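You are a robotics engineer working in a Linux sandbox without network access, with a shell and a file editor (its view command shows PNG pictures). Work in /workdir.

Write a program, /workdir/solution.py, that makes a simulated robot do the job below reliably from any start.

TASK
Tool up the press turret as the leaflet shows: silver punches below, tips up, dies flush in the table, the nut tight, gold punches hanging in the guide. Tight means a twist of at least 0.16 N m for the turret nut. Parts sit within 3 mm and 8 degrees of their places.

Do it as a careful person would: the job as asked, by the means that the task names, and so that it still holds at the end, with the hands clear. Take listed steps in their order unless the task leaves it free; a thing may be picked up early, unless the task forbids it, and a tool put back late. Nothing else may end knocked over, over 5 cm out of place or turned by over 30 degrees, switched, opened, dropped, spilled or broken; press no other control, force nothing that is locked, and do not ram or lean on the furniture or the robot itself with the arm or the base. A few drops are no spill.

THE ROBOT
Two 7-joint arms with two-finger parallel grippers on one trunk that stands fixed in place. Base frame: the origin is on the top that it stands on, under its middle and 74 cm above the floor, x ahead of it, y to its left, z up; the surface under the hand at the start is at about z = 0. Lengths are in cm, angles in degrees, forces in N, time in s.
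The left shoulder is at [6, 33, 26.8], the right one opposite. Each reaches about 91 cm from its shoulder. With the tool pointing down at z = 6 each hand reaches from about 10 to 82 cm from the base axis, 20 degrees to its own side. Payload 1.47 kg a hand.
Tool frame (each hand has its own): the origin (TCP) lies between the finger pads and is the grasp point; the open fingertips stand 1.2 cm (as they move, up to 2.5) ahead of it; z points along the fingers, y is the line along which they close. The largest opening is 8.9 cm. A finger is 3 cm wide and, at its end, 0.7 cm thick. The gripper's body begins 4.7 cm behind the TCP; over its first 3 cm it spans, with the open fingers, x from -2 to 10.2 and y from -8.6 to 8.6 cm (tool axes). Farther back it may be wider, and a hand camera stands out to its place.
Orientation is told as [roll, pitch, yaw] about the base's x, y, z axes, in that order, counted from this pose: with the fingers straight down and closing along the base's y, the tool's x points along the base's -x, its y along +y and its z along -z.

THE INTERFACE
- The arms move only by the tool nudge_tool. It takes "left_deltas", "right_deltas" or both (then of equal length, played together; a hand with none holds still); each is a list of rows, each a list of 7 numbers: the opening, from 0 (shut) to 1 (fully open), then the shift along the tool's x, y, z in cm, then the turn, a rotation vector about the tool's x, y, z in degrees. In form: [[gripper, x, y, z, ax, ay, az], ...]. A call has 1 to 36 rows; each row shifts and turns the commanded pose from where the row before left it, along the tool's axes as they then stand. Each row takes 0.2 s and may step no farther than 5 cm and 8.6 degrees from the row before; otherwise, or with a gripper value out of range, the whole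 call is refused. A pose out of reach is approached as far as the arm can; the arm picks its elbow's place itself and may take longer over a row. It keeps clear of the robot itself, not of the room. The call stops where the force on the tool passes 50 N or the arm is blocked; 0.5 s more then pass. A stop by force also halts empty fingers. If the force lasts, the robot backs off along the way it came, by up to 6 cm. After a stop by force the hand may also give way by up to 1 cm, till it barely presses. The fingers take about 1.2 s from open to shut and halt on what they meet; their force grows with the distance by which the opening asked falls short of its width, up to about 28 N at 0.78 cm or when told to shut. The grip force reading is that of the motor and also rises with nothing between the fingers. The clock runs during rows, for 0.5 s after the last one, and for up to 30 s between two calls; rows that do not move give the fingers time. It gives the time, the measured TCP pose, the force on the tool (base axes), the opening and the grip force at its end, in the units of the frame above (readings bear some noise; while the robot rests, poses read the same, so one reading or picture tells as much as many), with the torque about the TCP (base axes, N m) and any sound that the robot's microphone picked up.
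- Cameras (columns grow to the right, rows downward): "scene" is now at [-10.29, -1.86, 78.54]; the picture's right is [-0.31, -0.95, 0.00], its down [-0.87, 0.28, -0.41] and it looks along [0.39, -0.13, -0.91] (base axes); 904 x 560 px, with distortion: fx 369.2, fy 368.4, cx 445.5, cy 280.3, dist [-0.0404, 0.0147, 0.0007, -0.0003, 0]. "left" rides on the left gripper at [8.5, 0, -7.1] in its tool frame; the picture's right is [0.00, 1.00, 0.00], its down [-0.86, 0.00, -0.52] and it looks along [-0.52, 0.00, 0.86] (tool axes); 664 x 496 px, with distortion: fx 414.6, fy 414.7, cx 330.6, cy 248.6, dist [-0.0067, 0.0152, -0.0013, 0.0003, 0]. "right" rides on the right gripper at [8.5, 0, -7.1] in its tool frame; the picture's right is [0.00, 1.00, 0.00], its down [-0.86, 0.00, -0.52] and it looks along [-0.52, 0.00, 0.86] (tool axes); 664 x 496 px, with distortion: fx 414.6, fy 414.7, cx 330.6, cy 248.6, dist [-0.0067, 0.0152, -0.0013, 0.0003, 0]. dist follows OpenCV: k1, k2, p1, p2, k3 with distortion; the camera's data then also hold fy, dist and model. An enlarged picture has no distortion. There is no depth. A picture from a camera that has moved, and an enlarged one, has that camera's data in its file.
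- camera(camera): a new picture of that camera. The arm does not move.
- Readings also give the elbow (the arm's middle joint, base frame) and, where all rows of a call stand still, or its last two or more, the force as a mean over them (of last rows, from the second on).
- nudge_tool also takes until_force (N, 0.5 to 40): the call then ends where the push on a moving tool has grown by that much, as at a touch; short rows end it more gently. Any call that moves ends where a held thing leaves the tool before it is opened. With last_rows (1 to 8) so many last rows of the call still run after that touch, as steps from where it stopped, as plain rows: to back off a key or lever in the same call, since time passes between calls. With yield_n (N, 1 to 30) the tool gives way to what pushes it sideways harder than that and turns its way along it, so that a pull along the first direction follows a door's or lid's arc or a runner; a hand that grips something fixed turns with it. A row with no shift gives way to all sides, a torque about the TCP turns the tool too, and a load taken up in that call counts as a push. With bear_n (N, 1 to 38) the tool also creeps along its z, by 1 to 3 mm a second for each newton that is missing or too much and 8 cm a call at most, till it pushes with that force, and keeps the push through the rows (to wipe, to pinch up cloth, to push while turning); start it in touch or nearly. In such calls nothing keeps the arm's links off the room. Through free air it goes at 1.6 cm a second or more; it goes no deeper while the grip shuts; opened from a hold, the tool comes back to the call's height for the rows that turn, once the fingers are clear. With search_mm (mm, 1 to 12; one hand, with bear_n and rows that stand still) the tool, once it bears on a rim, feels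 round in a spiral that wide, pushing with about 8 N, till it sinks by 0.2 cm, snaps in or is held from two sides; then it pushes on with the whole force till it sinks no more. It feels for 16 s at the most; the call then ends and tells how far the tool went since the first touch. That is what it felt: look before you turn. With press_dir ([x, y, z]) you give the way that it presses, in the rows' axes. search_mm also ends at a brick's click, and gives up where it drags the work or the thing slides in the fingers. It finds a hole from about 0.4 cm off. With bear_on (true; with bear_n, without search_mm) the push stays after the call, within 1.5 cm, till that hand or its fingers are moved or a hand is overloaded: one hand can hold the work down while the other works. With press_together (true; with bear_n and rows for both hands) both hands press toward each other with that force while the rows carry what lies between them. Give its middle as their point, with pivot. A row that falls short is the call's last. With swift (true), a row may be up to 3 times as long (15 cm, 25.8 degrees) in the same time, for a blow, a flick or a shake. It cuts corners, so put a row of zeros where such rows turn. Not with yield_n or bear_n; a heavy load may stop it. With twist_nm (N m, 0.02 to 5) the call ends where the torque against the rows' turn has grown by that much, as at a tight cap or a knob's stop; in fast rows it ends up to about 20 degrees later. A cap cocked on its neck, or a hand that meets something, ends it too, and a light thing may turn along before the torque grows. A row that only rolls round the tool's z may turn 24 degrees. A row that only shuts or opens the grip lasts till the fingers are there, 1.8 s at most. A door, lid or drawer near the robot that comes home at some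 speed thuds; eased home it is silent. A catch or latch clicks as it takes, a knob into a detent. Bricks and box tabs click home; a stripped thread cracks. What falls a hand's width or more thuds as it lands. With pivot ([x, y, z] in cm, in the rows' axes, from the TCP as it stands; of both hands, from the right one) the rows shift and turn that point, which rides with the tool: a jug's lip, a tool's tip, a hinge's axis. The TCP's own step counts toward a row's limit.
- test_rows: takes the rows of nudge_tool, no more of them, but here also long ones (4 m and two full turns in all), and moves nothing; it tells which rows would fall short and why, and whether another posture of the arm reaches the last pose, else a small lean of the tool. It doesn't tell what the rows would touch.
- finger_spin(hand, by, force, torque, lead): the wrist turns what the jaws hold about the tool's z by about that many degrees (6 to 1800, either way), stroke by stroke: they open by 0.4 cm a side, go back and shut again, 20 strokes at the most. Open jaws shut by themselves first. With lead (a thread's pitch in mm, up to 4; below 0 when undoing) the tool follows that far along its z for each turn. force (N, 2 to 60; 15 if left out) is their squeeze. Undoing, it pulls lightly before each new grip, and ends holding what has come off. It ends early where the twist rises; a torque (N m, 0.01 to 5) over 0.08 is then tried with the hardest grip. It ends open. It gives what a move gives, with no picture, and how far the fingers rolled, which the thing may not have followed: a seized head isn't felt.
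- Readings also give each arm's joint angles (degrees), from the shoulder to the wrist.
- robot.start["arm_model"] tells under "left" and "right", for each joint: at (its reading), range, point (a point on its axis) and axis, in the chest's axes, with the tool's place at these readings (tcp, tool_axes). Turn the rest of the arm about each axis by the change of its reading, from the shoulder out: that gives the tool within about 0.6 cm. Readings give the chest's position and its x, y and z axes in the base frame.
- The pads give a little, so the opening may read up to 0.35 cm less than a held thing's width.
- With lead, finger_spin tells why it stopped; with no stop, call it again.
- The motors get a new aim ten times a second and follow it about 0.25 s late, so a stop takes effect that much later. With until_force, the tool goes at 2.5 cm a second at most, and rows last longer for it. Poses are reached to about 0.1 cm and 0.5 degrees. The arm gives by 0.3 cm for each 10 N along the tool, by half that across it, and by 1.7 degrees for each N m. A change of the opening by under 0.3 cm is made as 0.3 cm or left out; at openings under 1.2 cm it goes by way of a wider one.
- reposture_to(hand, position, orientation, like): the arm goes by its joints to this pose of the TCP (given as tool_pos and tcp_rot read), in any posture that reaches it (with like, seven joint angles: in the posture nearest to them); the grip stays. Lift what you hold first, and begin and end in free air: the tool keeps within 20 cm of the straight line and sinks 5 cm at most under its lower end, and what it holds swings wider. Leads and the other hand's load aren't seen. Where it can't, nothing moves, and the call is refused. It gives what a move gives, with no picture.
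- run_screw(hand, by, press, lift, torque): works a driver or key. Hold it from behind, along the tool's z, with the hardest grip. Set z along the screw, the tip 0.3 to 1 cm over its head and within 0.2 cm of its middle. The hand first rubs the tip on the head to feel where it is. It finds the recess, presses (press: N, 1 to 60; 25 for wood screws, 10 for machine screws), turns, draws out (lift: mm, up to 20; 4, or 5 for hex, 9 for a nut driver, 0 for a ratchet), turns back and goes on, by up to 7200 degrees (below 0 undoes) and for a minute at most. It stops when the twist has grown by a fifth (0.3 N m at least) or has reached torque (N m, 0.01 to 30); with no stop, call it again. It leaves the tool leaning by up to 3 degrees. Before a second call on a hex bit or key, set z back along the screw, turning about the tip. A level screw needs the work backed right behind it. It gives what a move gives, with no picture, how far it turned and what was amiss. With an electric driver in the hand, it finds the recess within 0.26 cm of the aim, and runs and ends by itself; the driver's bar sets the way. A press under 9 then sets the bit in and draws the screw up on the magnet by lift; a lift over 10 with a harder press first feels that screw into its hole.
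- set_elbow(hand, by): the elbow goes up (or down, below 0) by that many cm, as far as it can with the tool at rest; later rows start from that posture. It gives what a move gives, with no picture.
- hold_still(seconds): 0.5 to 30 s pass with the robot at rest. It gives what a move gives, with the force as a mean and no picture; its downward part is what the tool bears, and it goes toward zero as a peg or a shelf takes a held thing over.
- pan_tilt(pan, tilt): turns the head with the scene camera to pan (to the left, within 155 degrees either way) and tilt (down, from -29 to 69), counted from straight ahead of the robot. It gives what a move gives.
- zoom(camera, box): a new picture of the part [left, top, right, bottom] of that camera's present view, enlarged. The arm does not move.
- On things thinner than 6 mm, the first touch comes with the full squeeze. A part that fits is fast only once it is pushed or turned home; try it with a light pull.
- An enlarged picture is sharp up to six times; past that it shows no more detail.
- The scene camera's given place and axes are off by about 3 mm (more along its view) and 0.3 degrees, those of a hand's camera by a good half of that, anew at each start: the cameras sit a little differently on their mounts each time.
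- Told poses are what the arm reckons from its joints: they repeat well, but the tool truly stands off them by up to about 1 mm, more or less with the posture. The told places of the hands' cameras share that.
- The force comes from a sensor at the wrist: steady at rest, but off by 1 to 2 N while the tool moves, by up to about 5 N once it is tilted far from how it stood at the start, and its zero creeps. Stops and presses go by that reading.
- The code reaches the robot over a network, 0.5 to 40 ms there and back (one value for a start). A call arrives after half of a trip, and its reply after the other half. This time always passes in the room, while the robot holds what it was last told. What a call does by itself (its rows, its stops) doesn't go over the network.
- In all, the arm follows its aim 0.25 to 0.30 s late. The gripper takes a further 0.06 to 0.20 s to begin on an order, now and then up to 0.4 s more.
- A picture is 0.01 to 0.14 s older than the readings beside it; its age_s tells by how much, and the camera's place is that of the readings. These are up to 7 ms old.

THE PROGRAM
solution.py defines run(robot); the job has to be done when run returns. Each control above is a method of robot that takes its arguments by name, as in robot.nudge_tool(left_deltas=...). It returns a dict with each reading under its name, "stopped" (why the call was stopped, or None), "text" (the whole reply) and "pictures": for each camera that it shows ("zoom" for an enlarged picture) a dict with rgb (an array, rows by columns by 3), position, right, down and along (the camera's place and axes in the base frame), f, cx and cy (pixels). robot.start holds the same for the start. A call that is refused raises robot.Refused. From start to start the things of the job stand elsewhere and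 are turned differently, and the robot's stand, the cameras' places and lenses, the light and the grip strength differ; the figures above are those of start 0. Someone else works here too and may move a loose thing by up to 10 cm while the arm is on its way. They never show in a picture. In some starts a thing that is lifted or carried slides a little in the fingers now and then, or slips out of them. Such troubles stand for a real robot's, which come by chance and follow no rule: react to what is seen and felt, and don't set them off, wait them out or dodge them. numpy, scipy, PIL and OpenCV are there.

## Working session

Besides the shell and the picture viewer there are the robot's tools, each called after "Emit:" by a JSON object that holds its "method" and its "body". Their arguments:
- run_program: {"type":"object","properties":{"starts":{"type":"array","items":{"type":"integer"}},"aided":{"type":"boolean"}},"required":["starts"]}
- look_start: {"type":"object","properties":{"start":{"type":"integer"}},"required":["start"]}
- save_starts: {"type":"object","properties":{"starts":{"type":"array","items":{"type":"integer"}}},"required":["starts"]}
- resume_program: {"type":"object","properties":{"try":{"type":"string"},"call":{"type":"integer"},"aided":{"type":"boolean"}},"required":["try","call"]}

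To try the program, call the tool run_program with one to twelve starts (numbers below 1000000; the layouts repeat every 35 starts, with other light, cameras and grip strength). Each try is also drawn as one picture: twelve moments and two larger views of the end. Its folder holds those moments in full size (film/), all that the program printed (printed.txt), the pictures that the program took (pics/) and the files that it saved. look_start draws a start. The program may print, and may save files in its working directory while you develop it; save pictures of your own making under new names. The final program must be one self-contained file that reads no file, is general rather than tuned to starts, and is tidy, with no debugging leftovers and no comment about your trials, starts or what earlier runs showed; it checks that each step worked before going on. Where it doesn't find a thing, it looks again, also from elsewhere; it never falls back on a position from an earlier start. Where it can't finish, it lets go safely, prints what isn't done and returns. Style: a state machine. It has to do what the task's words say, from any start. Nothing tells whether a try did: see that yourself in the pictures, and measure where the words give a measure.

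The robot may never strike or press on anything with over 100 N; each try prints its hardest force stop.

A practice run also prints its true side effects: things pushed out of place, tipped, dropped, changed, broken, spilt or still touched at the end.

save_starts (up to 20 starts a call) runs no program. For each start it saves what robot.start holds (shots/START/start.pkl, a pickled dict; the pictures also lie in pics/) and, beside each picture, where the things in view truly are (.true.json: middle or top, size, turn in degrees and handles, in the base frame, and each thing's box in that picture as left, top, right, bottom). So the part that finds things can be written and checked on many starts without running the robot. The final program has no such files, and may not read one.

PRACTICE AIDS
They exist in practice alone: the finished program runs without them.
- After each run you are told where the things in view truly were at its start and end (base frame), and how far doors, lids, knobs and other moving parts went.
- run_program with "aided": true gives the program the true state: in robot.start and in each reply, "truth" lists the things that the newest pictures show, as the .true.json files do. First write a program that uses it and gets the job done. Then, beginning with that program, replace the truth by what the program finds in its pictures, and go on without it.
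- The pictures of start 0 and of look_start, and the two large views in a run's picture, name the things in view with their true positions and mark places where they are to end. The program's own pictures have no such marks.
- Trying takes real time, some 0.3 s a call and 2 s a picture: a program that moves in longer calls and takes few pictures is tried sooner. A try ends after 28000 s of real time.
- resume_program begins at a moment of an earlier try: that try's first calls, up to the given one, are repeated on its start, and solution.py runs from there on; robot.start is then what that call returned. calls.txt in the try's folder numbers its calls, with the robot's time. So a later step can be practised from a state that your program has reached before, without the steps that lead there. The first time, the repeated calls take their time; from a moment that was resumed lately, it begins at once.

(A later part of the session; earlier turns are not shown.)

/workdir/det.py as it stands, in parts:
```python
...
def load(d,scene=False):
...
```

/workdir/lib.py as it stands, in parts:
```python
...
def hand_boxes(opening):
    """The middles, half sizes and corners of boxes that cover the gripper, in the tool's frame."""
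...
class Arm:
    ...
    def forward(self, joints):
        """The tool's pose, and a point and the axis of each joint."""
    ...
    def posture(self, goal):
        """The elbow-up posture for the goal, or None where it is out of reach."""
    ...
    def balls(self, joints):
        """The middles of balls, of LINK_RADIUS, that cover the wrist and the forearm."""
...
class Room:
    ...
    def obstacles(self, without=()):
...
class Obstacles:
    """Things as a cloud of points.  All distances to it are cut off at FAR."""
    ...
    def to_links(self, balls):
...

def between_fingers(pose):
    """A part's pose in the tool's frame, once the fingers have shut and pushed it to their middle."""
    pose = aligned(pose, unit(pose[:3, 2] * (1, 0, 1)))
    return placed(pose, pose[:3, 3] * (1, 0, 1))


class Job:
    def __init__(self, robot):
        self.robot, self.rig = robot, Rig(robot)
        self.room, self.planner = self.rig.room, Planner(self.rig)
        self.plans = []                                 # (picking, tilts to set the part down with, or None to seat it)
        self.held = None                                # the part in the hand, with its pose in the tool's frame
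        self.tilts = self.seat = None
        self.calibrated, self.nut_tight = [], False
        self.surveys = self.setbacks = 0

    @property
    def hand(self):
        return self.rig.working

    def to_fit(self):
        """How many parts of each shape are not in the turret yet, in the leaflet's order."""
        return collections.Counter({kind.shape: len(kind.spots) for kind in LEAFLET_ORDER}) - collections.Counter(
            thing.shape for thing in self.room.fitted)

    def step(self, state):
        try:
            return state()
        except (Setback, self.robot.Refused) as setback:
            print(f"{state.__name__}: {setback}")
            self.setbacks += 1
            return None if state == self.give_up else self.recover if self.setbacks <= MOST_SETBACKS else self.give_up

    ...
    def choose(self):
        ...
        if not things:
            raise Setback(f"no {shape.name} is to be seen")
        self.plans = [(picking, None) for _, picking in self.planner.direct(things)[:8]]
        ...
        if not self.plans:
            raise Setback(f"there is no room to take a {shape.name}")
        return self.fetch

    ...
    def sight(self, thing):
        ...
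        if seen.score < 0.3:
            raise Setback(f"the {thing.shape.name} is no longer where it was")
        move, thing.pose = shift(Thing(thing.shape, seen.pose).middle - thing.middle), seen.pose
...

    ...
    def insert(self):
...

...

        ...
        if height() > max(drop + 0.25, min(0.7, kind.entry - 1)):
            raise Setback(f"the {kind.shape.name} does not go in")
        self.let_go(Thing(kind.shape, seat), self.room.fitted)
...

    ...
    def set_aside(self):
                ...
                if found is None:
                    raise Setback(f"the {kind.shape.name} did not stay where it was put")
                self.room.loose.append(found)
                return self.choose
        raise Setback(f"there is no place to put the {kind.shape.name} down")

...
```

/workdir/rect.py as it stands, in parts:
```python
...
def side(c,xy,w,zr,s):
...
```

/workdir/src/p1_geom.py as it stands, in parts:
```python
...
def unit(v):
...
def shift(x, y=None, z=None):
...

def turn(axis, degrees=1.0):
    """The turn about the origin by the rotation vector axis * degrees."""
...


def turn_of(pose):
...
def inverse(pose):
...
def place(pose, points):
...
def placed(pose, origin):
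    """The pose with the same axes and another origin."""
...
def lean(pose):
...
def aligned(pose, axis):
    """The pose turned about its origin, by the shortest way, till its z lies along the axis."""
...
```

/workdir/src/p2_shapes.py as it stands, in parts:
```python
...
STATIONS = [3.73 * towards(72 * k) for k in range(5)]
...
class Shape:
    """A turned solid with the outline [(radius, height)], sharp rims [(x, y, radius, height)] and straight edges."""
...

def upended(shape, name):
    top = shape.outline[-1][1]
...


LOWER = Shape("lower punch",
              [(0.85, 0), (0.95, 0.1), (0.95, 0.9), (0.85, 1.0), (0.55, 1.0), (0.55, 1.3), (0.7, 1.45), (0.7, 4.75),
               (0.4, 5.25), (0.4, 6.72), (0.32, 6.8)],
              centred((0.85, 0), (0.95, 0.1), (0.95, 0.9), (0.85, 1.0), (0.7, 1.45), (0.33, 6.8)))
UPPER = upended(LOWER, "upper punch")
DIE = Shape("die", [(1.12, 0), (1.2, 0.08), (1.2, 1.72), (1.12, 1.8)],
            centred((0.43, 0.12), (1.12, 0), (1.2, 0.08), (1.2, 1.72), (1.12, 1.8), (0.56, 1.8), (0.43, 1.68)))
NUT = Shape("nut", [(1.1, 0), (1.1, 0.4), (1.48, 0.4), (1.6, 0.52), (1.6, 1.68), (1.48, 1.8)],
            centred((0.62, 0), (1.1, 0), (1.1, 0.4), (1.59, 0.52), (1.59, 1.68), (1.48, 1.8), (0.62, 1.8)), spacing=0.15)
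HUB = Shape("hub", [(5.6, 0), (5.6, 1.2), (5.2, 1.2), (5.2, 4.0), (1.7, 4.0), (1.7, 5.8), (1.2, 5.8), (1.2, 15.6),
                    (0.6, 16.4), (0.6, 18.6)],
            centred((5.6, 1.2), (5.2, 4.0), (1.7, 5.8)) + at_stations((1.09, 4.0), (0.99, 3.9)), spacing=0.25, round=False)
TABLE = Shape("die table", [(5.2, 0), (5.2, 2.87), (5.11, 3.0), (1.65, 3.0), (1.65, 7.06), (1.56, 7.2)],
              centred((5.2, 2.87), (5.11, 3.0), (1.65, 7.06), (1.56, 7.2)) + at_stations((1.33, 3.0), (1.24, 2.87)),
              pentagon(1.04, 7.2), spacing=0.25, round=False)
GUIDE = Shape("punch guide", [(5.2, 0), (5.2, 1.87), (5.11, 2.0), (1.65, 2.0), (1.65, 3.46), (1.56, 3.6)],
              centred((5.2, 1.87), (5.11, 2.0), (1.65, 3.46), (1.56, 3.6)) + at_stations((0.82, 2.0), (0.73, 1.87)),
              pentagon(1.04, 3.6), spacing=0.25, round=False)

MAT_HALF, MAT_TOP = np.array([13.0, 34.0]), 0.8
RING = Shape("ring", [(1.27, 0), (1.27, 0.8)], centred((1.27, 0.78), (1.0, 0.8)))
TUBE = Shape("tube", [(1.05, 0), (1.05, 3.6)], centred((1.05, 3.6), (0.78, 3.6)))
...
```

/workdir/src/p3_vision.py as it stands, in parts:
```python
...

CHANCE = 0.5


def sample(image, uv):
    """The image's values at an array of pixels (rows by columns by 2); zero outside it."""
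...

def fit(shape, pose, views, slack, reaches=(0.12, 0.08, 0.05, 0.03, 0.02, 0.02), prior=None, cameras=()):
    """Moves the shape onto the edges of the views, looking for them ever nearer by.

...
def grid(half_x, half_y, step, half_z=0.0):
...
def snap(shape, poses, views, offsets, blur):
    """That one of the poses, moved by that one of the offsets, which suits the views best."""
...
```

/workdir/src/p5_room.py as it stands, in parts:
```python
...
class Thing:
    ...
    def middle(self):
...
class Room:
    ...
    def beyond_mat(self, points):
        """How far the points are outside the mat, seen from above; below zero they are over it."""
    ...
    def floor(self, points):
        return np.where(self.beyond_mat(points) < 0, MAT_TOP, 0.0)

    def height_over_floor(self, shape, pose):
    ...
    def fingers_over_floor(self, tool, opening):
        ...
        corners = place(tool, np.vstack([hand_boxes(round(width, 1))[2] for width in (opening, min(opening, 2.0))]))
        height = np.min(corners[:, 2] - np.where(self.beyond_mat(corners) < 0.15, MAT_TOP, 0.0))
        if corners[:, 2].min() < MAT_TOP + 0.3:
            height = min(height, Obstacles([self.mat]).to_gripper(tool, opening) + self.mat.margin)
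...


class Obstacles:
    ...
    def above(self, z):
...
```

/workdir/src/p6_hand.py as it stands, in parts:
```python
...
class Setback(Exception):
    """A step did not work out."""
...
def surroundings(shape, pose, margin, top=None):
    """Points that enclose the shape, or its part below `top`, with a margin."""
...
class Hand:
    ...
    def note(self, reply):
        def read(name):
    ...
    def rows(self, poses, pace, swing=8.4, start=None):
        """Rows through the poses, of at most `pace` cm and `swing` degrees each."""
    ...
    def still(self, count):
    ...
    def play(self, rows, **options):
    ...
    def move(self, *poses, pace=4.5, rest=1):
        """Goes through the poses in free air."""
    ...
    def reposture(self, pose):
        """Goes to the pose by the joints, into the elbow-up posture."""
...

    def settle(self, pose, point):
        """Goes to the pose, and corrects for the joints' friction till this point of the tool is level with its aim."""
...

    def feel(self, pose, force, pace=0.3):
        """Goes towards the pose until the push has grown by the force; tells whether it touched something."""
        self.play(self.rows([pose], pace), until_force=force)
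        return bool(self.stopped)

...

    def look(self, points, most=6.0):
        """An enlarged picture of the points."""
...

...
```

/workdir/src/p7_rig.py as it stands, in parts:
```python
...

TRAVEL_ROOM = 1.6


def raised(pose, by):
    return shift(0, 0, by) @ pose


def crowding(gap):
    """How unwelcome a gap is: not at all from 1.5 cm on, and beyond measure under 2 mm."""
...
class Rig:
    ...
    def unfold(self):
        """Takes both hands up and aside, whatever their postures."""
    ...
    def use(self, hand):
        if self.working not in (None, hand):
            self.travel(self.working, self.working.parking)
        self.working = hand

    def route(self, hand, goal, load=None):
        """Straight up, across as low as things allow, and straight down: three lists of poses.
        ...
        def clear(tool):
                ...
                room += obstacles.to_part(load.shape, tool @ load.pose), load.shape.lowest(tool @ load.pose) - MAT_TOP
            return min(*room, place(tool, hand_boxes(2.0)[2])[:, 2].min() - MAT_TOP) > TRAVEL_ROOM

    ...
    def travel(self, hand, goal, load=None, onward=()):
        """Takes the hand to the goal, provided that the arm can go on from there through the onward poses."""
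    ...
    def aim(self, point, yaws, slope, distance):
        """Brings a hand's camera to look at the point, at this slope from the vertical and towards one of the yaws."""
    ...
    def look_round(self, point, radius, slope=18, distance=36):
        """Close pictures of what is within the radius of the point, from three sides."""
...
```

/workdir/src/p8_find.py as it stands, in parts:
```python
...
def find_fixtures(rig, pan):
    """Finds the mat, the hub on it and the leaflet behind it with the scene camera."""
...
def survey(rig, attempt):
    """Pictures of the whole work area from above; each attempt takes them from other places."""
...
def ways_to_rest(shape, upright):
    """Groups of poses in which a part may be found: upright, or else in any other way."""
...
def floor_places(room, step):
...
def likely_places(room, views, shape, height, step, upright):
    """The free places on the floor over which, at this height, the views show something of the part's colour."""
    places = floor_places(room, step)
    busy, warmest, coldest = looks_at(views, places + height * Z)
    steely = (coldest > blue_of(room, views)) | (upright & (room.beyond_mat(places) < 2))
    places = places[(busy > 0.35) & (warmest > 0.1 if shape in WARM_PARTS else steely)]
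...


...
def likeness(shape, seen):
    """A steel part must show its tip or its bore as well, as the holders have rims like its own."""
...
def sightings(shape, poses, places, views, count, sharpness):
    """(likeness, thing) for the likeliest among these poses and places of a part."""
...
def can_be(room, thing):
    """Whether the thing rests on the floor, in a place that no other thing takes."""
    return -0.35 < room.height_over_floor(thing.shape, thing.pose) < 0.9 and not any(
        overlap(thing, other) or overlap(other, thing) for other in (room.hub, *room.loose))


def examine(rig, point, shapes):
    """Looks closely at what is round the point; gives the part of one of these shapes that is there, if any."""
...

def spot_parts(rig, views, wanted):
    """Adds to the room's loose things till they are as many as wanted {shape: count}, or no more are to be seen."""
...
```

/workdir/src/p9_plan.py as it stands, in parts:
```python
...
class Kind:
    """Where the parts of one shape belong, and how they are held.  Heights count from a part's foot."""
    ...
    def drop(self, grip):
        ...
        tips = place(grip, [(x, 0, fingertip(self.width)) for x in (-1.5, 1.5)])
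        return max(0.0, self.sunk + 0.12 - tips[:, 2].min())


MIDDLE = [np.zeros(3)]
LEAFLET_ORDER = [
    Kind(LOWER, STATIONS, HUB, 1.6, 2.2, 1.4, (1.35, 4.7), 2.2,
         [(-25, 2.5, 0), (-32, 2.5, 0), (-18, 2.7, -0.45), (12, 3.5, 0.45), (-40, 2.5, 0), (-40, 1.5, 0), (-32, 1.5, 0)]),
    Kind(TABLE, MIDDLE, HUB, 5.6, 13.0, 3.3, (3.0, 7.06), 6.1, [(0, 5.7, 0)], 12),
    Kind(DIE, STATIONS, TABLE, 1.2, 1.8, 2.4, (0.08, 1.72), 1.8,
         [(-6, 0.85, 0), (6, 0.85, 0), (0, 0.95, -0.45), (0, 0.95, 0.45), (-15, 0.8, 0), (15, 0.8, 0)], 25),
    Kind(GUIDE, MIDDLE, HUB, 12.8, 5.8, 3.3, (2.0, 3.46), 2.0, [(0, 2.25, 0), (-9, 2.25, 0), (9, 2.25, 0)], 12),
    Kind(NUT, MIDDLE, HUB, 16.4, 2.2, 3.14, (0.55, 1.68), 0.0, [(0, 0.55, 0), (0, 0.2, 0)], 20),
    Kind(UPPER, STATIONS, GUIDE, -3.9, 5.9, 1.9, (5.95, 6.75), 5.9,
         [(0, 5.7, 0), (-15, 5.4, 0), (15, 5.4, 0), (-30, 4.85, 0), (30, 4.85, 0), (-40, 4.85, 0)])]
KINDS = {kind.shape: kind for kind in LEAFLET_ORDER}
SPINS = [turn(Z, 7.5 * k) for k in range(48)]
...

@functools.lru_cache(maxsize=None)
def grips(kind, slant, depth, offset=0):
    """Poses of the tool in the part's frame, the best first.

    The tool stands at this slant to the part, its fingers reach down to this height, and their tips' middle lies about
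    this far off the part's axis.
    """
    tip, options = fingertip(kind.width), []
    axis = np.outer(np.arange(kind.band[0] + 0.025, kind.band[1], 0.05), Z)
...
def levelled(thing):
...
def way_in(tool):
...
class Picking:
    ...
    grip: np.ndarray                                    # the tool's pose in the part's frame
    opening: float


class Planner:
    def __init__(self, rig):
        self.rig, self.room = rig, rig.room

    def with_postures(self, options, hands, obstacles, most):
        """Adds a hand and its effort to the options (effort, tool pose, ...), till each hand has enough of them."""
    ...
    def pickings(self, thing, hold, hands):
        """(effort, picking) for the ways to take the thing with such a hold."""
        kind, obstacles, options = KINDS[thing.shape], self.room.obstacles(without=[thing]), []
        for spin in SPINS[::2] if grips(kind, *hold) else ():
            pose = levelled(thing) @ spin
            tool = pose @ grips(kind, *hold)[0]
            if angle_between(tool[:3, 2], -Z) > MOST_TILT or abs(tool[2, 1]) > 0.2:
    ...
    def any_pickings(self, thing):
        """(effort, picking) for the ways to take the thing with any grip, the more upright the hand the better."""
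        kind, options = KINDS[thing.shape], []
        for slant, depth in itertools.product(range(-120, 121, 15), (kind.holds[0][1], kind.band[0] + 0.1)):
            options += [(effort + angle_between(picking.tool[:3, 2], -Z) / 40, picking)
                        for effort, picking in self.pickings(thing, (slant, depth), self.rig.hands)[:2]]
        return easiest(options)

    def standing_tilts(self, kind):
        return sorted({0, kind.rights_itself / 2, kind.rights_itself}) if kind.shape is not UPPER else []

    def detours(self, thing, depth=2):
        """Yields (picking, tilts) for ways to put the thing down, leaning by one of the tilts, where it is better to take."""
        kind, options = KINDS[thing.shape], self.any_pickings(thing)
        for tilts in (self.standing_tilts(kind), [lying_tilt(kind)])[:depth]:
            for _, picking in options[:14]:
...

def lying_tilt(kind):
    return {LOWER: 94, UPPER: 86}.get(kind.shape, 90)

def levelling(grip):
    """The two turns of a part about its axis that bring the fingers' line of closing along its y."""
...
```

View /workdir/tmp/a.png

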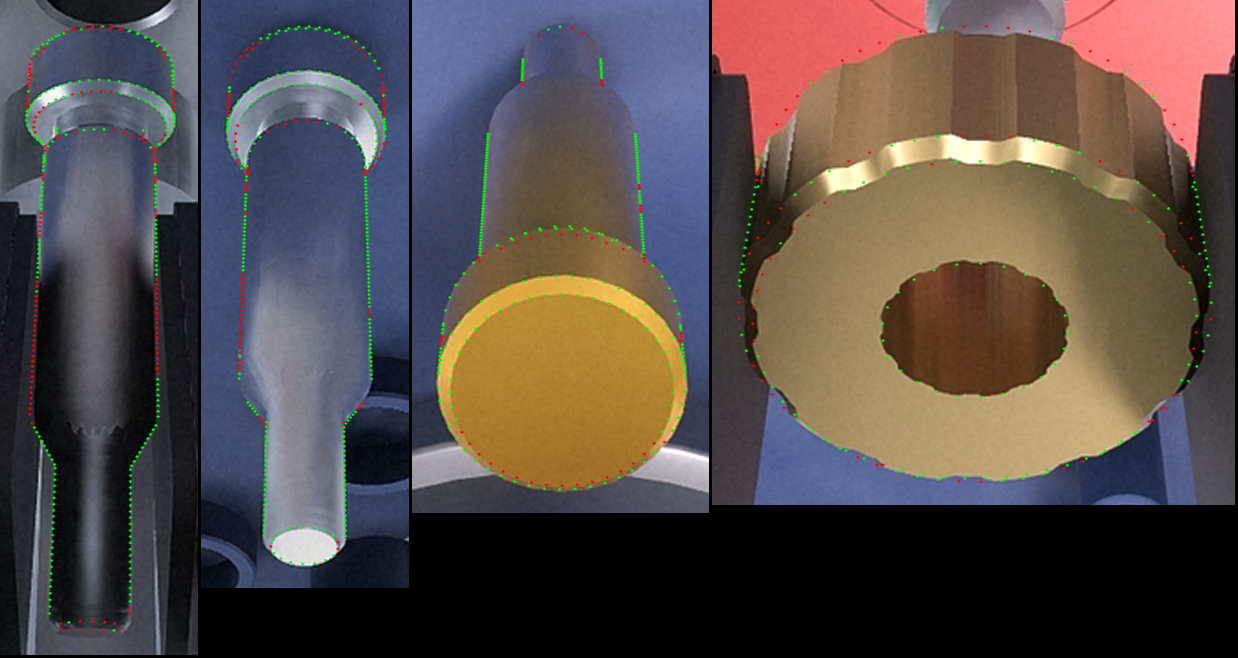

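```bash
cd /workdir && cat > t27.py <<'EOF'
from devrun import *
import glob
for f in sorted(glob.glob(sys.argv[1]+'/state_*.pkl')):
    job,name,n=pickle.load(open(f,'rb'))
    if name not in ('carry','insert') : continue
    h=job.hand; j=h.arm.posture(h.pose); ob=job.room.obstacles(); Obstacles.FAR=20
    print(n,name[:3],h.side[0],np.round(h.joints).astype(int),np.round(j[[2,4]]).astype(int) if j is not None else None,'elbow z %.0f'%h.arm.forward(h.joints)[1][3][2],'links %.1f / %.1f'%(ob.to_links(h.arm.balls(h.joints)),ob.to_links(h.arm.balls(j)) if j is not None else -9))
EOF
python3 t27.py runs/020_start1
```

```text
147 car l [-104   -1  125  144   29   41   60] [-1 28] elbow z 56 links 18.5 / 18.5
150 ins l [-69 -13 147 125 -16  41 -90] [ -1 -25] elbow z 54 links 8.5 / 8.5
174 car r [  5   4  22 141  30  49  47] [-1 31] elbow z 56 links 10.1 / 10.1
177 ins r [ 36 -17  33 153 -15  56 -50] [  2 -24] elbow z 56 links 9.3 / 9.3
199 car l [-102   -3  137  144   38   46   51] [-2 36] elbow z 56 links 15.7 / 15.7
201 ins l [-86 -45 147  77  12  87 -28] [ 0 -7] elbow z 44 links 9.2 / 9.2
223 car l [-86  18 134 157 -19  63   3] [ 1 -5] elbow z 56 links 16.4 / 16.4
225 ins l [-84 -11 138 130  47  45  72] [ 1 39] elbow z 55 links 9.3 / 9.1
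247 car l [-100  -32  146  104   16   75  -11] [0 1] elbow z 49 links 9.2 / 9.1
249 ins l [-98 -38 146  88  34  84  24] [ 1 16] elbow z 47 links 9.5 / 9.5
272 car l [-96 -54 143  65  31  70  48] [0 0] elbow z 41 links 11.1 / 11.9
274 ins l [-82  -4 147 102   3  74 -79] [0 0] elbow z 56 links 20.0 / 20.0
298 car l [-96 -34 137 110  27  55 -25] [0 0] elbow z 49 links 9.5 / 9.6
300 ins l [-77 -12 150 119  -1  50 -91] [ 0 -9] elbow z 54 links 8.9 / 9.0
321 car r [-46 -37 114 124  52  53  51] [1 9] elbow z 49 links 16.7 / 15.5
323 ins r [ 22 -35  36 158  18  55 -85] [ 1 -6] elbow z 53 links 8.9 / 8.9
347 car l [-44  34  97 152 -58  50 -47] [  1 -12] elbow z 51 links 12.2 / 12.2
349 ins l [ 20  36  61 100 -35  70   2] [ 0 -2] elbow z 49 links 8.9 / 9.0
366 car l [  -3   64   68   89  -50   75 -109] [1 9] elbow z 38 links 4.1 / 4.3
369 ins l [ -4  10  63 129  10  42 103] [ 0 23] elbow z 55 links 9.9 / 9.9
417 car l [-88 -29 130 120  34  51  17] [0 5] elbow z 51 links 11.1 / 11.2
419 ins l [-77 -27 133 104  25  65  16] [0 4] elbow z 51 links 8.9 / 9.0
440 car r [-47 -13  36 158  14  34  46] [0 0] elbow z 56 links 9.8 / 9.8
442 ins r [ 14 -44  24 146  17  77 -47] [0 0] elbow z 51 links 19.3 / 19.2
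463 car r [ -5   3  36 147  -3  30  -6] [0 1] elbow z 56 links 5.8 / 5.8
465 ins r [ 16 -44  24 148  18  74 -61] [0 0] elbow z 51 links 17.6 / 17.6
487 car r [  9 -18  22 157  10  40  47] [ 0 -1] elbow z 56 links 6.9 / 7.0
489 ins r [ 28 -50  16 151  13  78  18] [0 0] elbow z 49 links 19.3 / 19.4
515 car l [-83 -38 148  91  23  58  99] [0 0] elbow z 47 links 8.6 / 8.5
517 ins l [-75   3 144 116  -2  67  13] [0 0] elbow z 56 links 19.2 / 19.1
539 car l [-86 -49 145  72  33  81  20] [1 8] elbow z 43 links 10.8 / 10.7
541 ins l [-84 -30 144  76  11  93 -26] [ 0 -4] elbow z 50 links 19.9 / 19.9
565 car l [-95 -72 133  36  55  72 135] [2 6] elbow z 32 links 8.1 / 8.3
567 ins l [-25 -17  75 118  34  67  92] [ 0 15] elbow z 55 links 19.7 / 19.7
591 car l [-92 -62 139  56  66  82  70] [ 5 28] elbow z 37 links 9.4 / 8.8
593 ins l [-99 -42 134  64  40 112  22] [ 0 17] elbow z 46 links 19.7 / 19.7
```

```bash
cd /workdir && cat > src/pa_job.py <<'EOF'
# ---------------------------------------------------------------------------------------------------------------------
# The job, as a state machine: each state is a method that returns the next one
# ---------------------------------------------------------------------------------------------------------------------

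MOST_SETBACKS = 20
HOVER = 1.6                                             # a part is lined up this far over its receiver
SEATED = 0.3                                            # a part counts as seated up to this far over its seat
THREAD_PITCH, THREAD_LENGTH = 1.75, 1.3                 # mm, cm
TIGHT = 0.26                                            # N m, with a reserve over the 0.16 that are asked for


class Job:
    def __init__(self, robot):
        self.robot, self.rig = robot, Rig(robot)
        self.room, self.planner = self.rig.room, Planner(self.rig)
        self.plans = []                                 # (picking, tilts to set the part down with, or None to seat it)
        self.picking = self.tilts = None
        self.held = None                                # the part in the hand, with its pose in the tool's frame
        self.seat = self.goal = None                    # its seat in the receiver's frame, and as the hand's camera sees it
        self.calibrated, self.confirmed = [], None
        self.nut_tight = False
        self.surveys = self.setbacks = self.tries = 0

    @property
    def hand(self):
        return self.rig.working

    @property
    def kind(self):
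        return KINDS[self.picking.thing.shape]

    def to_fit(self):
        """How many parts of each shape are not in the turret yet, in the leaflet's order."""
        return collections.Counter({kind.shape: len(kind.spots) for kind in LEAFLET_ORDER}) - collections.Counter(
            thing.shape for thing in self.room.fitted)

    def step(self, state):
        try:
            return state()
        except (Setback, self.robot.Refused) as setback:
            print(f"{state.__name__}: {setback}")
            self.setbacks += 1
            if state == self.give_up:
                return self.report
            return self.recover if self.setbacks <= MOST_SETBACKS else self.give_up

    # ----- getting to know the room

    def prepare(self):
        self.rig.unfold()
        find_fixtures(self.rig, (0, -15, 15)[self.setbacks % 3])
        return self.calibrate

    def calibrate(self):
        for hand in self.rig.hands[::-1]:
            if hand not in self.calibrated:
                calibrate(self.rig, hand, not self.calibrated)
                self.calibrated.append(hand)
        return self.search

    def search(self):
        """Finds all loose parts anew; where some stay unseen, it looks on the turret and from other places."""
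        self.room.loose = []
        for _ in range(2):
            self.surveys += 1
            missing = spot_parts(self.rig, survey(self.rig, self.surveys - 1), self.to_fit())
            if self.picking and self.kind.shape in missing:
                self.search_turret()
            if len(self.room.loose) >= sum(self.to_fit().values()):
                break
        return self.choose

    def search_turret(self):
        """A part that has left the fingers may have fallen into a seat or onto the turret."""
        kind, room = self.kind, self.room
        point = placed(room.hub.pose, (*room.hub.pose[:2, 3], room.floor(room.hub.middle)))[:3, 3]
        views = self.rig.look_round(point + 2 * Z, 8.0, slope=24)
        for spot in self.planner.free_spots(kind):
            thing, height = over_seat(kind, self.planner.receiver(kind).pose @ shift(spot + kind.seat * Z), views)
            if thing:
                (room.fitted if height < SEATED and kind.shape is not NUT else room.loose).append(thing)
                return
        room.loose += filter(None, [part_near(room, views, point, 6.0, [kind.shape])])

    # ----- taking a part

    def choose(self):
        shape = next(iter(self.to_fit()), None)
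        if shape is None:
            return self.inspect
        things = [thing for thing in self.room.loose if thing.shape is shape]
        if not things:
            raise Setback(f"no {shape.name} is to be seen")
        self.plans = [(picking, None) for _, picking in self.planner.direct(things)[:8]]
        if not self.plans:
            self.plans = list(itertools.islice(itertools.chain.from_iterable(map(self.planner.detours, things)), 3))
        if not self.plans:
            raise Setback(f"there is no room to take a {shape.name}")
        return self.approach

    def approach(self):
        for self.picking, self.tilts in self.plans:
            hand = self.picking.hand
            self.rig.use(hand)
            hand.opening = self.picking.opening
            with contextlib.suppress(NoWay):
                self.rig.travel(hand, self.picking.hover(), onward=[self.picking.tool])
                return self.sight
        self.setbacks += 0.25
        return self.choose if self.setbacks <= MOST_SETBACKS else self.give_up

    def sight(self):
        """Makes sure that the part is still there, and corrects the aim."""
        thing, room = self.picking.thing, self.room
        views = [self.hand.look(surroundings(thing.shape, thing.pose, 1.2))]
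        prior, slack = thing.pose, (0.05, 0.05, 0.05, 1, 1, 2)
        height = room.height_over_floor(thing.shape, aligned(prior, Z))
        if lean(prior) < 3 and abs(height) < 0.25:
            prior, slack = raised(aligned(prior, Z), -height), (0.1, 0.1, 0.01, 0.1, 0.1, 2)
        seen = fit(thing.shape, snap(thing.shape, [prior], views, grid(0.6, 0.6, 0.06), 0.06), views, slack)
        if seen.score > 0.33:
            self.picking.tool, thing.pose = seen.pose @ inverse(thing.pose) @ self.picking.tool, seen.pose
        elif thing is not self.confirmed:
            self.hand.rise()
            room.loose.remove(thing)
            self.confirmed = examine(self.rig, thing.middle, [thing.shape])
            if self.confirmed is None:
                raise Setback(f"the {thing.shape.name} is no longer where it was")
            room.loose.append(self.confirmed)
            return self.choose
        return self.take

    def take(self):
        picking, hand, kind = self.picking, self.hand, self.kind
        hand.move(shift(-0.6 * way_in(picking.tool)) @ picking.hover(), pace=1.0, rest=0)
        if hand.feel(picking.tool, 6, pace=0.5):
            raise Setback(f"the fingers met something on their way to the {kind.shape.name}")
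        hand.settle(picking.tool, 0.1)
        hand.grip(0)
        if not hand.holds(kind.width):
            hand.grip(picking.opening)
            raise Setback(f"the fingers missed the {kind.shape.name}")
        self.room.loose.remove(picking.thing)
        self.held = Thing(kind.shape, between_fingers(inverse(hand.pose) @ picking.tool @ inverse(picking.grip)))
        self.tries = 0
        hand.move(raised(hand.pose, 1.5), pace=0.6, rest=0)
        return self.carry if self.tilts is None else self.set_aside

    # ----- seating it

    def carry(self):
        kind, hand, grip = self.kind, self.hand, inverse(self.held.pose)
        for spot in self.planner.free_spots(kind):
            for _, _, tool, self.seat in self.planner.seatings(kind, spot, grip, hand)[:3]:
                with contextlib.suppress(NoWay):
                    self.rig.travel(hand, raised(tool, kind.entry - kind.drop(grip) + HOVER), self.held, onward=[tool])
                    return self.line_up
        return self.set_aside

    def look_at_held(self, points=()):
        """Corrects the held part's pose, as it may have slid; gives the views and how far it has."""
        held, hand = self.held, self.hand
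        if not hand.holds(self.kind.width):
            raise Setback(f"the {held.shape.name} has left its place between the fingers")
        views = [hand.look(np.vstack([surroundings(held.shape, hand.pose @ held.pose, 1.2), *points]))]
        before, seen = held.pose, in_fingers(held, hand, views)
        if seen.score < 0.25:
            raise Setback(f"the {held.shape.name} is not to be made out in the fingers")
        held.pose = inverse(hand.pose) @ seen.pose
        return views, np.linalg.norm(place(held.pose, held.shape.skin) - place(before, held.shape.skin), axis=1).max()

    def line_up(self):
        """Sees the part and its receiver in one picture, so that the arm's errors do not count."""
        kind, receiver = self.kind, self.planner.receiver(self.kind)
        mouth = place(receiver.pose @ self.seat, kind.entry * Z)
        views, slide = self.look_at_held([mouth + 2.5 * np.vstack([np.eye(3), -np.eye(3)])])
        self.tries += 1
        if self.tries > 5:
            raise Setback(f"the {kind.shape.name} does not go in")
        if slide > 0.45:
            return self.carry
        self.goal = receiver.pose @ self.seat
        if kind.spots is STATIONS:
            seen = fit(receiver.shape, receiver.pose, views, (0.08, 0.08, 0.02, 0.05, 0.05, 0.5), reaches=WIDE)
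            if seen.score < 0.15:
                raise Setback(f"the {receiver.shape.name} is not to be made out")
            self.goal = seen.pose @ self.seat
        return self.insert

    def over_goal(self, height):
        """The tool's pose with the held part this high over its seat."""
        return raised(self.goal, height) @ inverse(self.held.pose)

    def height(self):
        return (self.hand.pose @ self.held.pose)[2, 3] - self.goal[2, 3]

    def insert(self):
        """Comes down in stages, each of which makes up for what the joints' friction has left of the one before."""
        kind, hand = self.kind, self.hand
        drop = kind.drop(inverse(self.held.pose))
        far_enough = THREAD_LENGTH + 0.3 if kind.shape is NUT else max(drop + 0.25, 0.7)
        for height in (1.0, 0.6, 0.3):
            hand.move(self.over_goal(kind.entry + height), pace=0.5)
        if kind.entry < 3 or not hand.feel(self.over_goal(drop + 0.8), 14, pace=0.4):
            hand.feel(self.over_goal(drop or -0.1), 6 if kind.shape is NUT else 12, pace=0.15)
        if self.height() > far_enough and hand.holds(kind.width) and self.tries > 1:
            hand.play(hand.still(4), bear_n=12, search_mm=3, press_dir=(-hand.pose[2, :3]).tolist())
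        if not hand.holds(kind.width):
            raise Setback(f"the {kind.shape.name} has slipped from the fingers")
        if self.height() > far_enough:
            hand.move(raised(hand.pose, kind.entry + HOVER - self.height()), pace=0.8)
            return self.line_up
        return self.tighten if kind.shape is NUT else self.release

    def tighten(self):
        hand, start = self.hand, self.hand.pose[2, 3]
        for _ in range(8):
            hand.note(self.robot.finger_spin(hand=hand.side, by=900, lead=THREAD_PITCH, torque=TIGHT))
            if hand.stopped or start - hand.pose[2, 3] > THREAD_LENGTH + 0.1:
                break
        self.nut_tight = "twist" in (hand.stopped or "")
        return self.release

    def let_go(self):
        hand = self.hand
        hand.grip(self.kind.width + RELEASE_GAP)
        self.held = None
        hand.move(shift(2.5 * way_in(hand.pose)) @ hand.pose, raised(hand.pose, 6), pace=1.2)

    def release(self):
        self.room.fitted.append(Thing(self.kind.shape, self.planner.receiver(self.kind).pose @ self.seat))
        self.tries = 0
        self.let_go()
        return self.check

    def check(self):
        """Sees whether the part has gone home."""
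        kind, fitted = self.kind, self.room.fitted[-1]
        thing, height = over_seat(kind, self.goal, [self.hand.look(surroundings(kind.shape, self.goal, 1.2))])
        if thing is None or height > SEATED:
            self.hand.rise()
            thing, height = over_seat(kind, fitted.pose, self.rig.look_round(fitted.middle, kind.shape.radius + 3, slope=24))
        if thing and height <= SEATED and (self.nut_tight or kind.shape is not NUT):
            fitted.pose = fitted.pose @ turn(Z, turn_of(inverse(fitted.pose) @ thing.pose)[2])
            return self.choose
        if thing and kind.shape is DIE and self.tries < 2:
            return self.press
        self.room.fitted.pop()
        raise Setback(f"the {kind.shape.name} is not home")

    def press(self):
        """Pushes a die that has stuck on its way down flush, with the shut fingers."""
        hand, kind = self.picking.hand, self.kind
        tool = self.goal @ self.picking.grip
        tool = raised(tool, kind.drop(self.picking.grip) - 0.15)
        self.tries += 1
        self.rig.use(hand)
        hand.opening = 0
        self.rig.travel(hand, raised(tool, 3))
        hand.feel(tool, 25, pace=0.15)
        hand.opening = kind.width + RELEASE_GAP
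        hand.move(raised(tool, 6), pace=1.2, rest=3)
        return self.check

    # ----- putting it down, to take it better

    def set_aside(self):
        kind, hand, planner = self.kind, self.hand, self.planner
        grip = inverse(self.held.pose)
        choices = [self.tilts] if self.tilts else [kind.standing_tilts(), [kind.lying_tilt()]]
        ways = itertools.chain(*(itertools.islice(find(kind, grip, hand, tilts), 5)
                                 for find in (planner.stagings, planner.settings) for tilts in choices))
        for tool, pose in ways:
            with contextlib.suppress(NoWay):
                self.rig.travel(hand, raised(tool, 2.0), self.held, onward=[tool])
                hand.feel(raised(tool, -0.6), 4, pace=0.12)
                self.let_go()
                hand.rise()
                found = examine(self.rig, Thing(kind.shape, pose).middle, [kind.shape])
                if found is None:
                    raise Setback(f"the {kind.shape.name} did not stay where it was put")
                self.room.loose.append(found)
                return self.choose
        raise Setback(f"there is no place to put the {kind.shape.name} down")

    # ----- troubles, and the end

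    def recover(self):
        """Gets the hand free and empty, and then looks at everything anew."""
        hand = self.hand
        if len(self.calibrated) < 2:
            self.rig.working = None
            return self.prepare
        if hand and self.held and hand.width > 0.5:
            hand.feel(raised(hand.pose, max(0.5, self.room.floor(hand.pose[:3, 3]) + 12 - hand.pose[2, 3])), 20, pace=0.5)
            self.tilts = None
            return self.set_aside
        self.held = None
        if hand:
            hand.opening = max(hand.width, hand.opening)
            hand.rise()
        for other in self.rig.hands:
            other.barred.clear()
        return self.search

    def inspect(self):
        """With the hands clear of it, the turret has to show the parts on its top in their seats."""
        self.hand.rise()
        views = self.rig.look_round(self.planner.receiver(KINDS[UPPER]).middle, 7.0, slope=24)
        for fitted in [thing for thing in self.room.fitted if thing.shape is UPPER]:
            thing, height = over_seat(KINDS[UPPER], fitted.pose, views)
            if thing is None or height > SEATED:
                self.room.fitted.remove(fitted)
                raise Setback("an upper punch is not home")
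        self.rig.use(None)
        return self.report

    def give_up(self):
        if self.held and self.hand.width > 0.5:
            with contextlib.suppress(NoWay):
                spot = self.planner.free_places()[0]
                self.rig.travel(self.hand, placed(self.hand.pose, spot + 12 * Z), self.held)
            self.hand.feel(raised(self.hand.pose, -self.hand.pose[2, 3]), 5)
            self.let_go()
        if self.hand:
            self.hand.rise()
        self.rig.use(None)
        return self.report

    def report(self):
        left = ", ".join(f"{count} x {shape.name}" for shape, count in self.to_fit().items())
        print(f"Not done: {left} not fitted." if left else "The turret is tooled up.")


def run(robot):
    job = Job(robot)
    state = job.prepare
    while state:
        state = job.step(state)
EOF
python3 - <<'EOF'
import re
def sub(path,pairs):
    s=open(path).read()
    for a,b in pairs:
        assert a in s,(path,a)
        s=s.replace(a,b)
    open(path,'w').write(s)
s=open('src/p9_plan.py').read()
a=s.index("LEAFLET_ORDER = ["); b=s.index("KINDS = ")
s=s[:a]+'''LEAFLET_ORDER = [
    Kind(LOWER, STATIONS, HUB, 1.6, 2.4, 1.4, (1.45, 4.75), 2.4,
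         [(-25, 2.7, 0), (-32, 2.7, 0), (-18, 2.9, -0.45), (12, 3.5, 0.45), (-40, 2.7, 0), (-40, 1.6, 0), (-32, 1.6, 0)]),
    Kind(TABLE, MIDDLE, HUB, 5.8, 12.8, 3.3, (3.0, 7.06), 5.8, [(0, 5.6, 0), (-9, 5.4, 0), (9, 5.4, 0)], 12),
    Kind(DIE, STATIONS, TABLE, 1.2, 1.8, 2.4, (0.08, 1.72), 1.8,
         [(-6, 0.85, 0), (6, 0.85, 0), (0, 0.95, -0.45), (0, 0.95, 0.45), (-15, 0.8, 0), (15, 0.8, 0)], 25),
    Kind(GUIDE, MIDDLE, HUB, 13.0, 5.6, 3.3, (2.0, 3.46), 2.0, [(0, 2.25, 0), (-9, 2.25, 0), (9, 2.25, 0)], 12),
    Kind(NUT, MIDDLE, HUB, 16.6, 2.0, 3.2, (0.52, 1.68), 0.0, [(0, 0.55, 0)], 20),
    Kind(UPPER, STATIONS, GUIDE, -3.8, 5.8, 1.9, (5.9, 6.7), 5.8,
         [(0, 5.65, 0), (-15, 5.4, 0), (15, 5.4, 0), (-30, 4.8, 0), (30, 4.8, 0), (-40, 4.8, 0)])]
'''+s[b:]
s=s[:s.index("def lying_tilt(kind)")]+s[s.index("def levelling(grip)"):]
a=s.index("    def standing_tilts(self, kind)"); b=s.index("    def detours(")
s=s[:a]+s[b:]
open('src/p9_plan.py','w').write(s)
sub('src/p9_plan.py',[
("(self.standing_tilts(kind), [lying_tilt(kind)])","(kind.standing_tilts(), [kind.lying_tilt()])"),
('''        return max(0.0, self.sunk + 0.12 - tips[:, 2].min())
''','''        return max(0.0, self.sunk + 0.12 - tips[:, 2].min())

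    def standing_tilts(self):
        return [] if self.shape is UPPER else sorted({0, self.rights_itself / 2, self.rights_itself})

    def lying_tilt(self):
        return {LOWER: 94, UPPER: 86}.get(self.shape, 90)
'''),
('''    opening: float

''','''    opening: float

    def hover(self):
        """The tool's pose with the fingers over the thing."""
        rise = place(self.thing.pose, self.thing.shape.skin)[:, 2].max() + 1.5 - place(self.tool, hand_boxes(2.0)[2])[:, 2].min()
        return shift(max(6.0, rise) * way_in(self.tool)) @ self.tool

'''),
('''        kind, obstacles, options = KINDS[thing.shape], self.room.obstacles(without=[thing]), []
        for spin in SPINS[::2] if grips(kind, *hold) else ():
            pose = levelled(thing) @ spin
''','''        kind, options = KINDS[thing.shape], []
        obstacles = self.room.obstacles(without=[thing]).above(self.room.floor(thing.middle) + 0.1)
        ends = [np.eye(4), shift(DIE.length * Z) @ turn(Y, 180)] if thing.shape is DIE else [np.eye(4)]
        for end, spin in itertools.product(ends, SPINS[::2] if grips(kind, *hold) else ()):
            pose = levelled(thing) @ end @ spin
''')])
sub('src/p5_room.py',[
('''        return np.where(self.beyond_mat(points) < 0, MAT_TOP, 0.0)
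''','''        """The height of what lies under the points: the bench, the mat or the turret's topmost disc."""
        disc = max(thing.pose[2, 3] + DISC_TOPS[thing.shape] for thing in (self.hub, *self.fitted) if thing.shape in DISC_TOPS)
        over_turret = np.linalg.norm(points[..., :2] - self.hub.pose[:2, 3], axis=-1) < 5.2
        return np.where(over_turret, disc, np.where(self.beyond_mat(points) < 0, MAT_TOP, 0.0))
'''),
('''        height = np.min(corners[:, 2] - np.where(self.beyond_mat(corners) < 0.15, MAT_TOP, 0.0))
''','''        height = np.min(corners[:, 2] - np.maximum(self.floor(corners), MAT_TOP * (self.beyond_mat(corners) < 0.15)))
''')])
sub('src/p2_shapes.py',[('''
MAT_HALF, MAT_TOP''','''DISC_TOPS = {HUB: 4.0, TABLE: 3.0, GUIDE: 2.0}

MAT_HALF, MAT_TOP'''),
('''def upended(''','''@functools.lru_cache(maxsize=None)
def upper_part(shape, height):
    """What is to be seen of a turned solid that is sunk into a hole up to this height."""
    outline = [(np.interp(height, shape.heights, shape.radii), height)] + [(r, z) for r, z in shape.outline if z > height]
    return Shape(shape.name, outline, [rim for rim in shape.rims if rim[3] >= height])


def upended(''')])
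sub('src/p3_vision.py',[('''CHANCE = 0.5
''','''CHANCE = 0.5
NARROW = (0.12, 0.08, 0.05, 0.03, 0.02, 0.02)           # how far off a fit looks for edges, round by round
WIDE = (0.25, 0.18, *NARROW)
'''),("reaches=(0.12, 0.08, 0.05, 0.03, 0.02, 0.02), prior","reaches=NARROW, prior")])
s=open('src/p6_hand.py').read()
a=s.index("    def settle("); b=s.index("    def feel(")
s=s[:a]+'''    def settle(self, pose, tolerance):
        """Makes up for the joints' friction, till the tool is this near to the pose."""
        for _ in range(3):
            if np.linalg.norm(pose[:3, 3] - self.pose[:3, 3]) > tolerance:
                self.move(pose)

    def rise(self):
        """Goes straight up, to where the fingers are over everything on the mat."""
        self.play(self.rows([raised(self.pose, max(0.1, 25 - self.pose[2, 3]))], 2.5))

'''+s[b:]
s=s.replace('''    def look(self''','''    def holds(self, width):
        return abs(self.width - width + 0.1) < 0.3

    def look(self''')
s=s.replace('''        self.play(self.rows([pose], pace), until_force=force)
        return bool(self.stopped)''','''        self.play(self.rows([pose], pace), until_force=force)
        return bool(self.stopped)''')
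open('src/p6_hand.py','w').write(s)
sub('src/p7_rig.py',[('''def raised(pose, by):
    return shift(0, 0, by) @ pose


''',''),
('''            self.travel(self.working, self.working.parking)
''','''            self.travel(self.working, self.working.parking)
            if abs(self.working.joints[2]) > 45:
                self.working.reposture(self.working.parking)
'''),
("TRAVEL_ROOM = 1.6\n","TRAVEL_ROOM = 1.6\nTALLEST_PART = 8.0                                      # an empty hand travels over it, as things may have been moved\n"),
("place(tool, hand_boxes(2.0)[2])[:, 2].min() - MAT_TOP) > TRAVEL_ROOM","place(tool, hand_boxes(2.0)[2])[:, 2].min() - (MAT_TOP if load else TALLEST_PART)) > TRAVEL_ROOM")])
sub('src/p1_geom.py',[('''def turn(axis''','''def raised(pose, by):
    return shift(0, 0, by) @ pose


def turn(axis''')])
s=open('src/p8_find.py').read()
a=s.index("def examine("); b=s.index("def spot_parts(")
s=s[:a]+'''def part_near(room, views, point, reach, shapes):
    """The part of one of these shapes that close views show round the point, if any."""
    places, found = point * (1, 1, 0) + grid(reach, reach, 0.3), []
    floor = float(room.floor(point))
    places = np.vstack([places + height * Z for height in ([floor] if floor > MAT_TOP else (0, MAT_TOP / 2, MAT_TOP))])
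    for shape in shapes if len(views) > 1 else ():
        for poses in ways_to_rest(shape, True) + ways_to_rest(shape, False):
            found += sightings(shape, poses, places, views, 3 if len(poses) > 1 or floor > MAT_TOP else 1, 0.07)
    score, thing = max((seen for seen in found if can_be(room, seen[1])), key=lambda seen: seen[0], default=(0, None))
    return thing if score > 0.42 else None


def examine(rig, point, shapes):
    return part_near(rig.room, rig.look_round(point, 6.0), point, 2.4, shapes)


'''+s[b:]
s=s.replace("for other in (room.hub, *room.loose))","for other in (room.hub, *room.fitted, *room.loose))")
s=s.replace('''    places = floor_places(room, step)
    busy,''','''    places = floor_places(room, step)
    places = places[places[:, 2] <= MAT_TOP]
    busy,''')
s=s.rstrip('\n')+'''


def between_fingers(pose):
    """A part's pose in the tool's frame, once the fingers have shut and pushed it to their middle."""
    pose = aligned(pose, unit(pose[:3, 2] * (1, 0, 1)))
    return placed(pose, pose[:3, 3] * (1, 0, 1))


def in_fingers(held, hand, views):
    """The fit of a held part: where it was taken, unless it is plain that it has slid or swung from there."""
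    shape, pads = held.shape, shift(0, 0, 2.0)
    kept = fit(shape, hand.pose @ held.pose, views, (0.03, 0.03, 0.04, 0.3, 0.3, 3), reaches=WIDE)
    swings, spins = (range(-90, 91, 4), [0]) if shape.round else (range(-15, 16, 3), range(-8, 9, 4))
    poses = [hand.pose @ pads @ turn(Y, swing) @ inverse(pads) @ held.pose @ turn(Z, spin) for swing in swings for spin in spins]
    pose = snap(shape, poses, views, grid(1.2, 0, 0.1, 1.2) @ hand.pose[:3, :3].T, 0.08)
    slid = fit(shape, pose, views, (0.08, 0.08, 0.1, 1, 1, 2))
    return slid if slid.score > kept.score + 0.04 else kept


def over_seat(kind, seat, views):
    """The part that the views show in or over this seat, and its height over it; None where there is none."""
    shape = upper_part(kind.shape, kind.sunk - 0.15) if kind.spots is STATIONS else kind.shape
    spins = [0] if shape.round else range(-6, 7, 3)
    pose = snap(shape, [seat @ turn(Z, spin) for spin in spins], views, np.outer(np.arange(0, kind.entry + 0.3, 0.1), Z), 0.1)
    seen = fit(shape, pose, views, (0.02, 0.02, 0.3, 0.3, 0.3, 3))
    if likeness(kind.shape, seen) < 0.3 or lean(seen.pose) > 8:
        return None, None
    return Thing(kind.shape, seen.pose), seen.pose[2, 3] - seat[2, 3]


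'''
open('src/p8_find.py','w').write(s)
EOF
./build.sh; python3 -c "import lib"; sed -n 1,12p devrun.py >/dev/null; python3 t20.py 0 2>&1 | tail -20
```

```text
lower punch [36.83 12.81  4.3 ] lean 0 left e 3.5 grip [-1.23  0.    5.75] slant 18 drop 0.00 seat e 1.7 [ 1.15 -3.55  1.6 ] yaw 0 t 2.0
lower punch [34.3  -9.07  4.32] lean 0 right e 1.2 grip [-0.91  0.    5.61] slant 25 drop 0.00 seat e 0.7 [-3.02 -2.19  1.6 ] yaw -52 t 0.6
lower punch [31.29  5.35  4.31] lean 0 left e 1.7 grip [-0.91  0.    5.61] slant 25 drop 0.00 seat e 0.9 [3.73 0.   1.6 ] yaw 90 t 0.5
lower punch [33.6  -1.57  4.31] lean 0 right e 1.2 grip [-0.91  0.    5.61] slant 25 drop 0.00 seat e 0.7 [-3.02  2.19  1.6 ] yaw -127 t 0.3
lower punch [20.83 18.54  4.26] lean 0 right e 0.9 grip [-0.91  0.    5.61] slant 25 drop 0.00 seat e 0.8 [1.15 3.55 1.6 ] yaw 165 t 0.3
die table [ 37.29 -26.47   4.44] lean 0 right e 2.2 grip [-0.39  0.    8.08] slant 9 drop 0.52 seat e 1.6 [0.  0.  5.8] yaw -162 t 0.2
die [41.62 -3.68  1.74] lean 1 left e 1.4 grip [-0.26  0.    3.51] slant 6 drop 1.07 seat e 0.5 [3.73 0.   1.2 ] yaw 18 t 0.3
die [18.92 12.24  1.74] lean 1 right e 1.0 grip [-0.26  0.    3.51] slant 6 drop 1.07 seat e 0.4 [ 1.15 -3.55  1.2 ] yaw -57 t 0.3
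die [25.42  6.05  1.77] lean 0 left e 2.3 grip [-0.26  0.    3.51] slant 6 drop 1.07 seat e 0.6 [1.15 3.55 1.2 ] yaw 93 t 0.2
die [43.76 -8.34  1.41] lean 28 left e 6.6 grip [-0.2   0.    3.62] slant 15 drop 1.12 seat e 1.1 [-3.02 -2.19  1.2 ] yaw -124 t 0.6
die no direct [ 43.74 -13.61   1.4 ] 29 0.443676233291626
punch guide [ 37.26 -40.17   2.68] lean 0 right e 1.1 grip [-0.    0.    4.73] slant 0 drop 0.00 seat e 0.5 [ 0.  0. 13.] yaw -162 t 0.2
nut [ 38.4  -12.97   1.77] lean 0 right e 0.1 grip [-0.    0.    3.03] slant 0 drop 0.00 seat e 0.1 [ 0.   0.  16.6] yaw -127 t 0.2
upper punch [ 33.89 -16.98   4.21] lean 0 right e 0.6 grip [-0.    0.    8.17] slant 0 drop 0.27 seat e 0.4 [ 3.73  0.   -3.8 ] yaw -162 t 1.1
upper punch [ 25.09 -24.67   4.25] lean 0 left e 2.0 grip [-0.    0.    8.17] slant 0 drop 0.27 seat e 0.8 [ 1.15 -3.55 -3.8 ] yaw 123 t 1.0
upper punch [ 20.8  -25.04   4.24] lean 0 left e 1.7 grip [-0.65  0.    8.22] slant 15 drop 0.52 seat e 0.8 [ 1.15  3.55 -3.8 ] yaw 93 t 1.7
upper punch [ 28.47 -40.93   4.26] lean 0 left e 1.9 grip [-0.65  0.    8.22] slant 15 drop 0.52 seat e 0.7 [-3.02 -2.19 -3.8 ] yaw -124 t 1.2
upper punch [ 19.06 -36.27   4.2 ] lean 0 left e 2.4 grip [-1.26  0.    7.73] slant 30 drop 1.12 seat e 0.5 [-3.02  2.19 -3.8 ] yaw 161 t 1.5
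```

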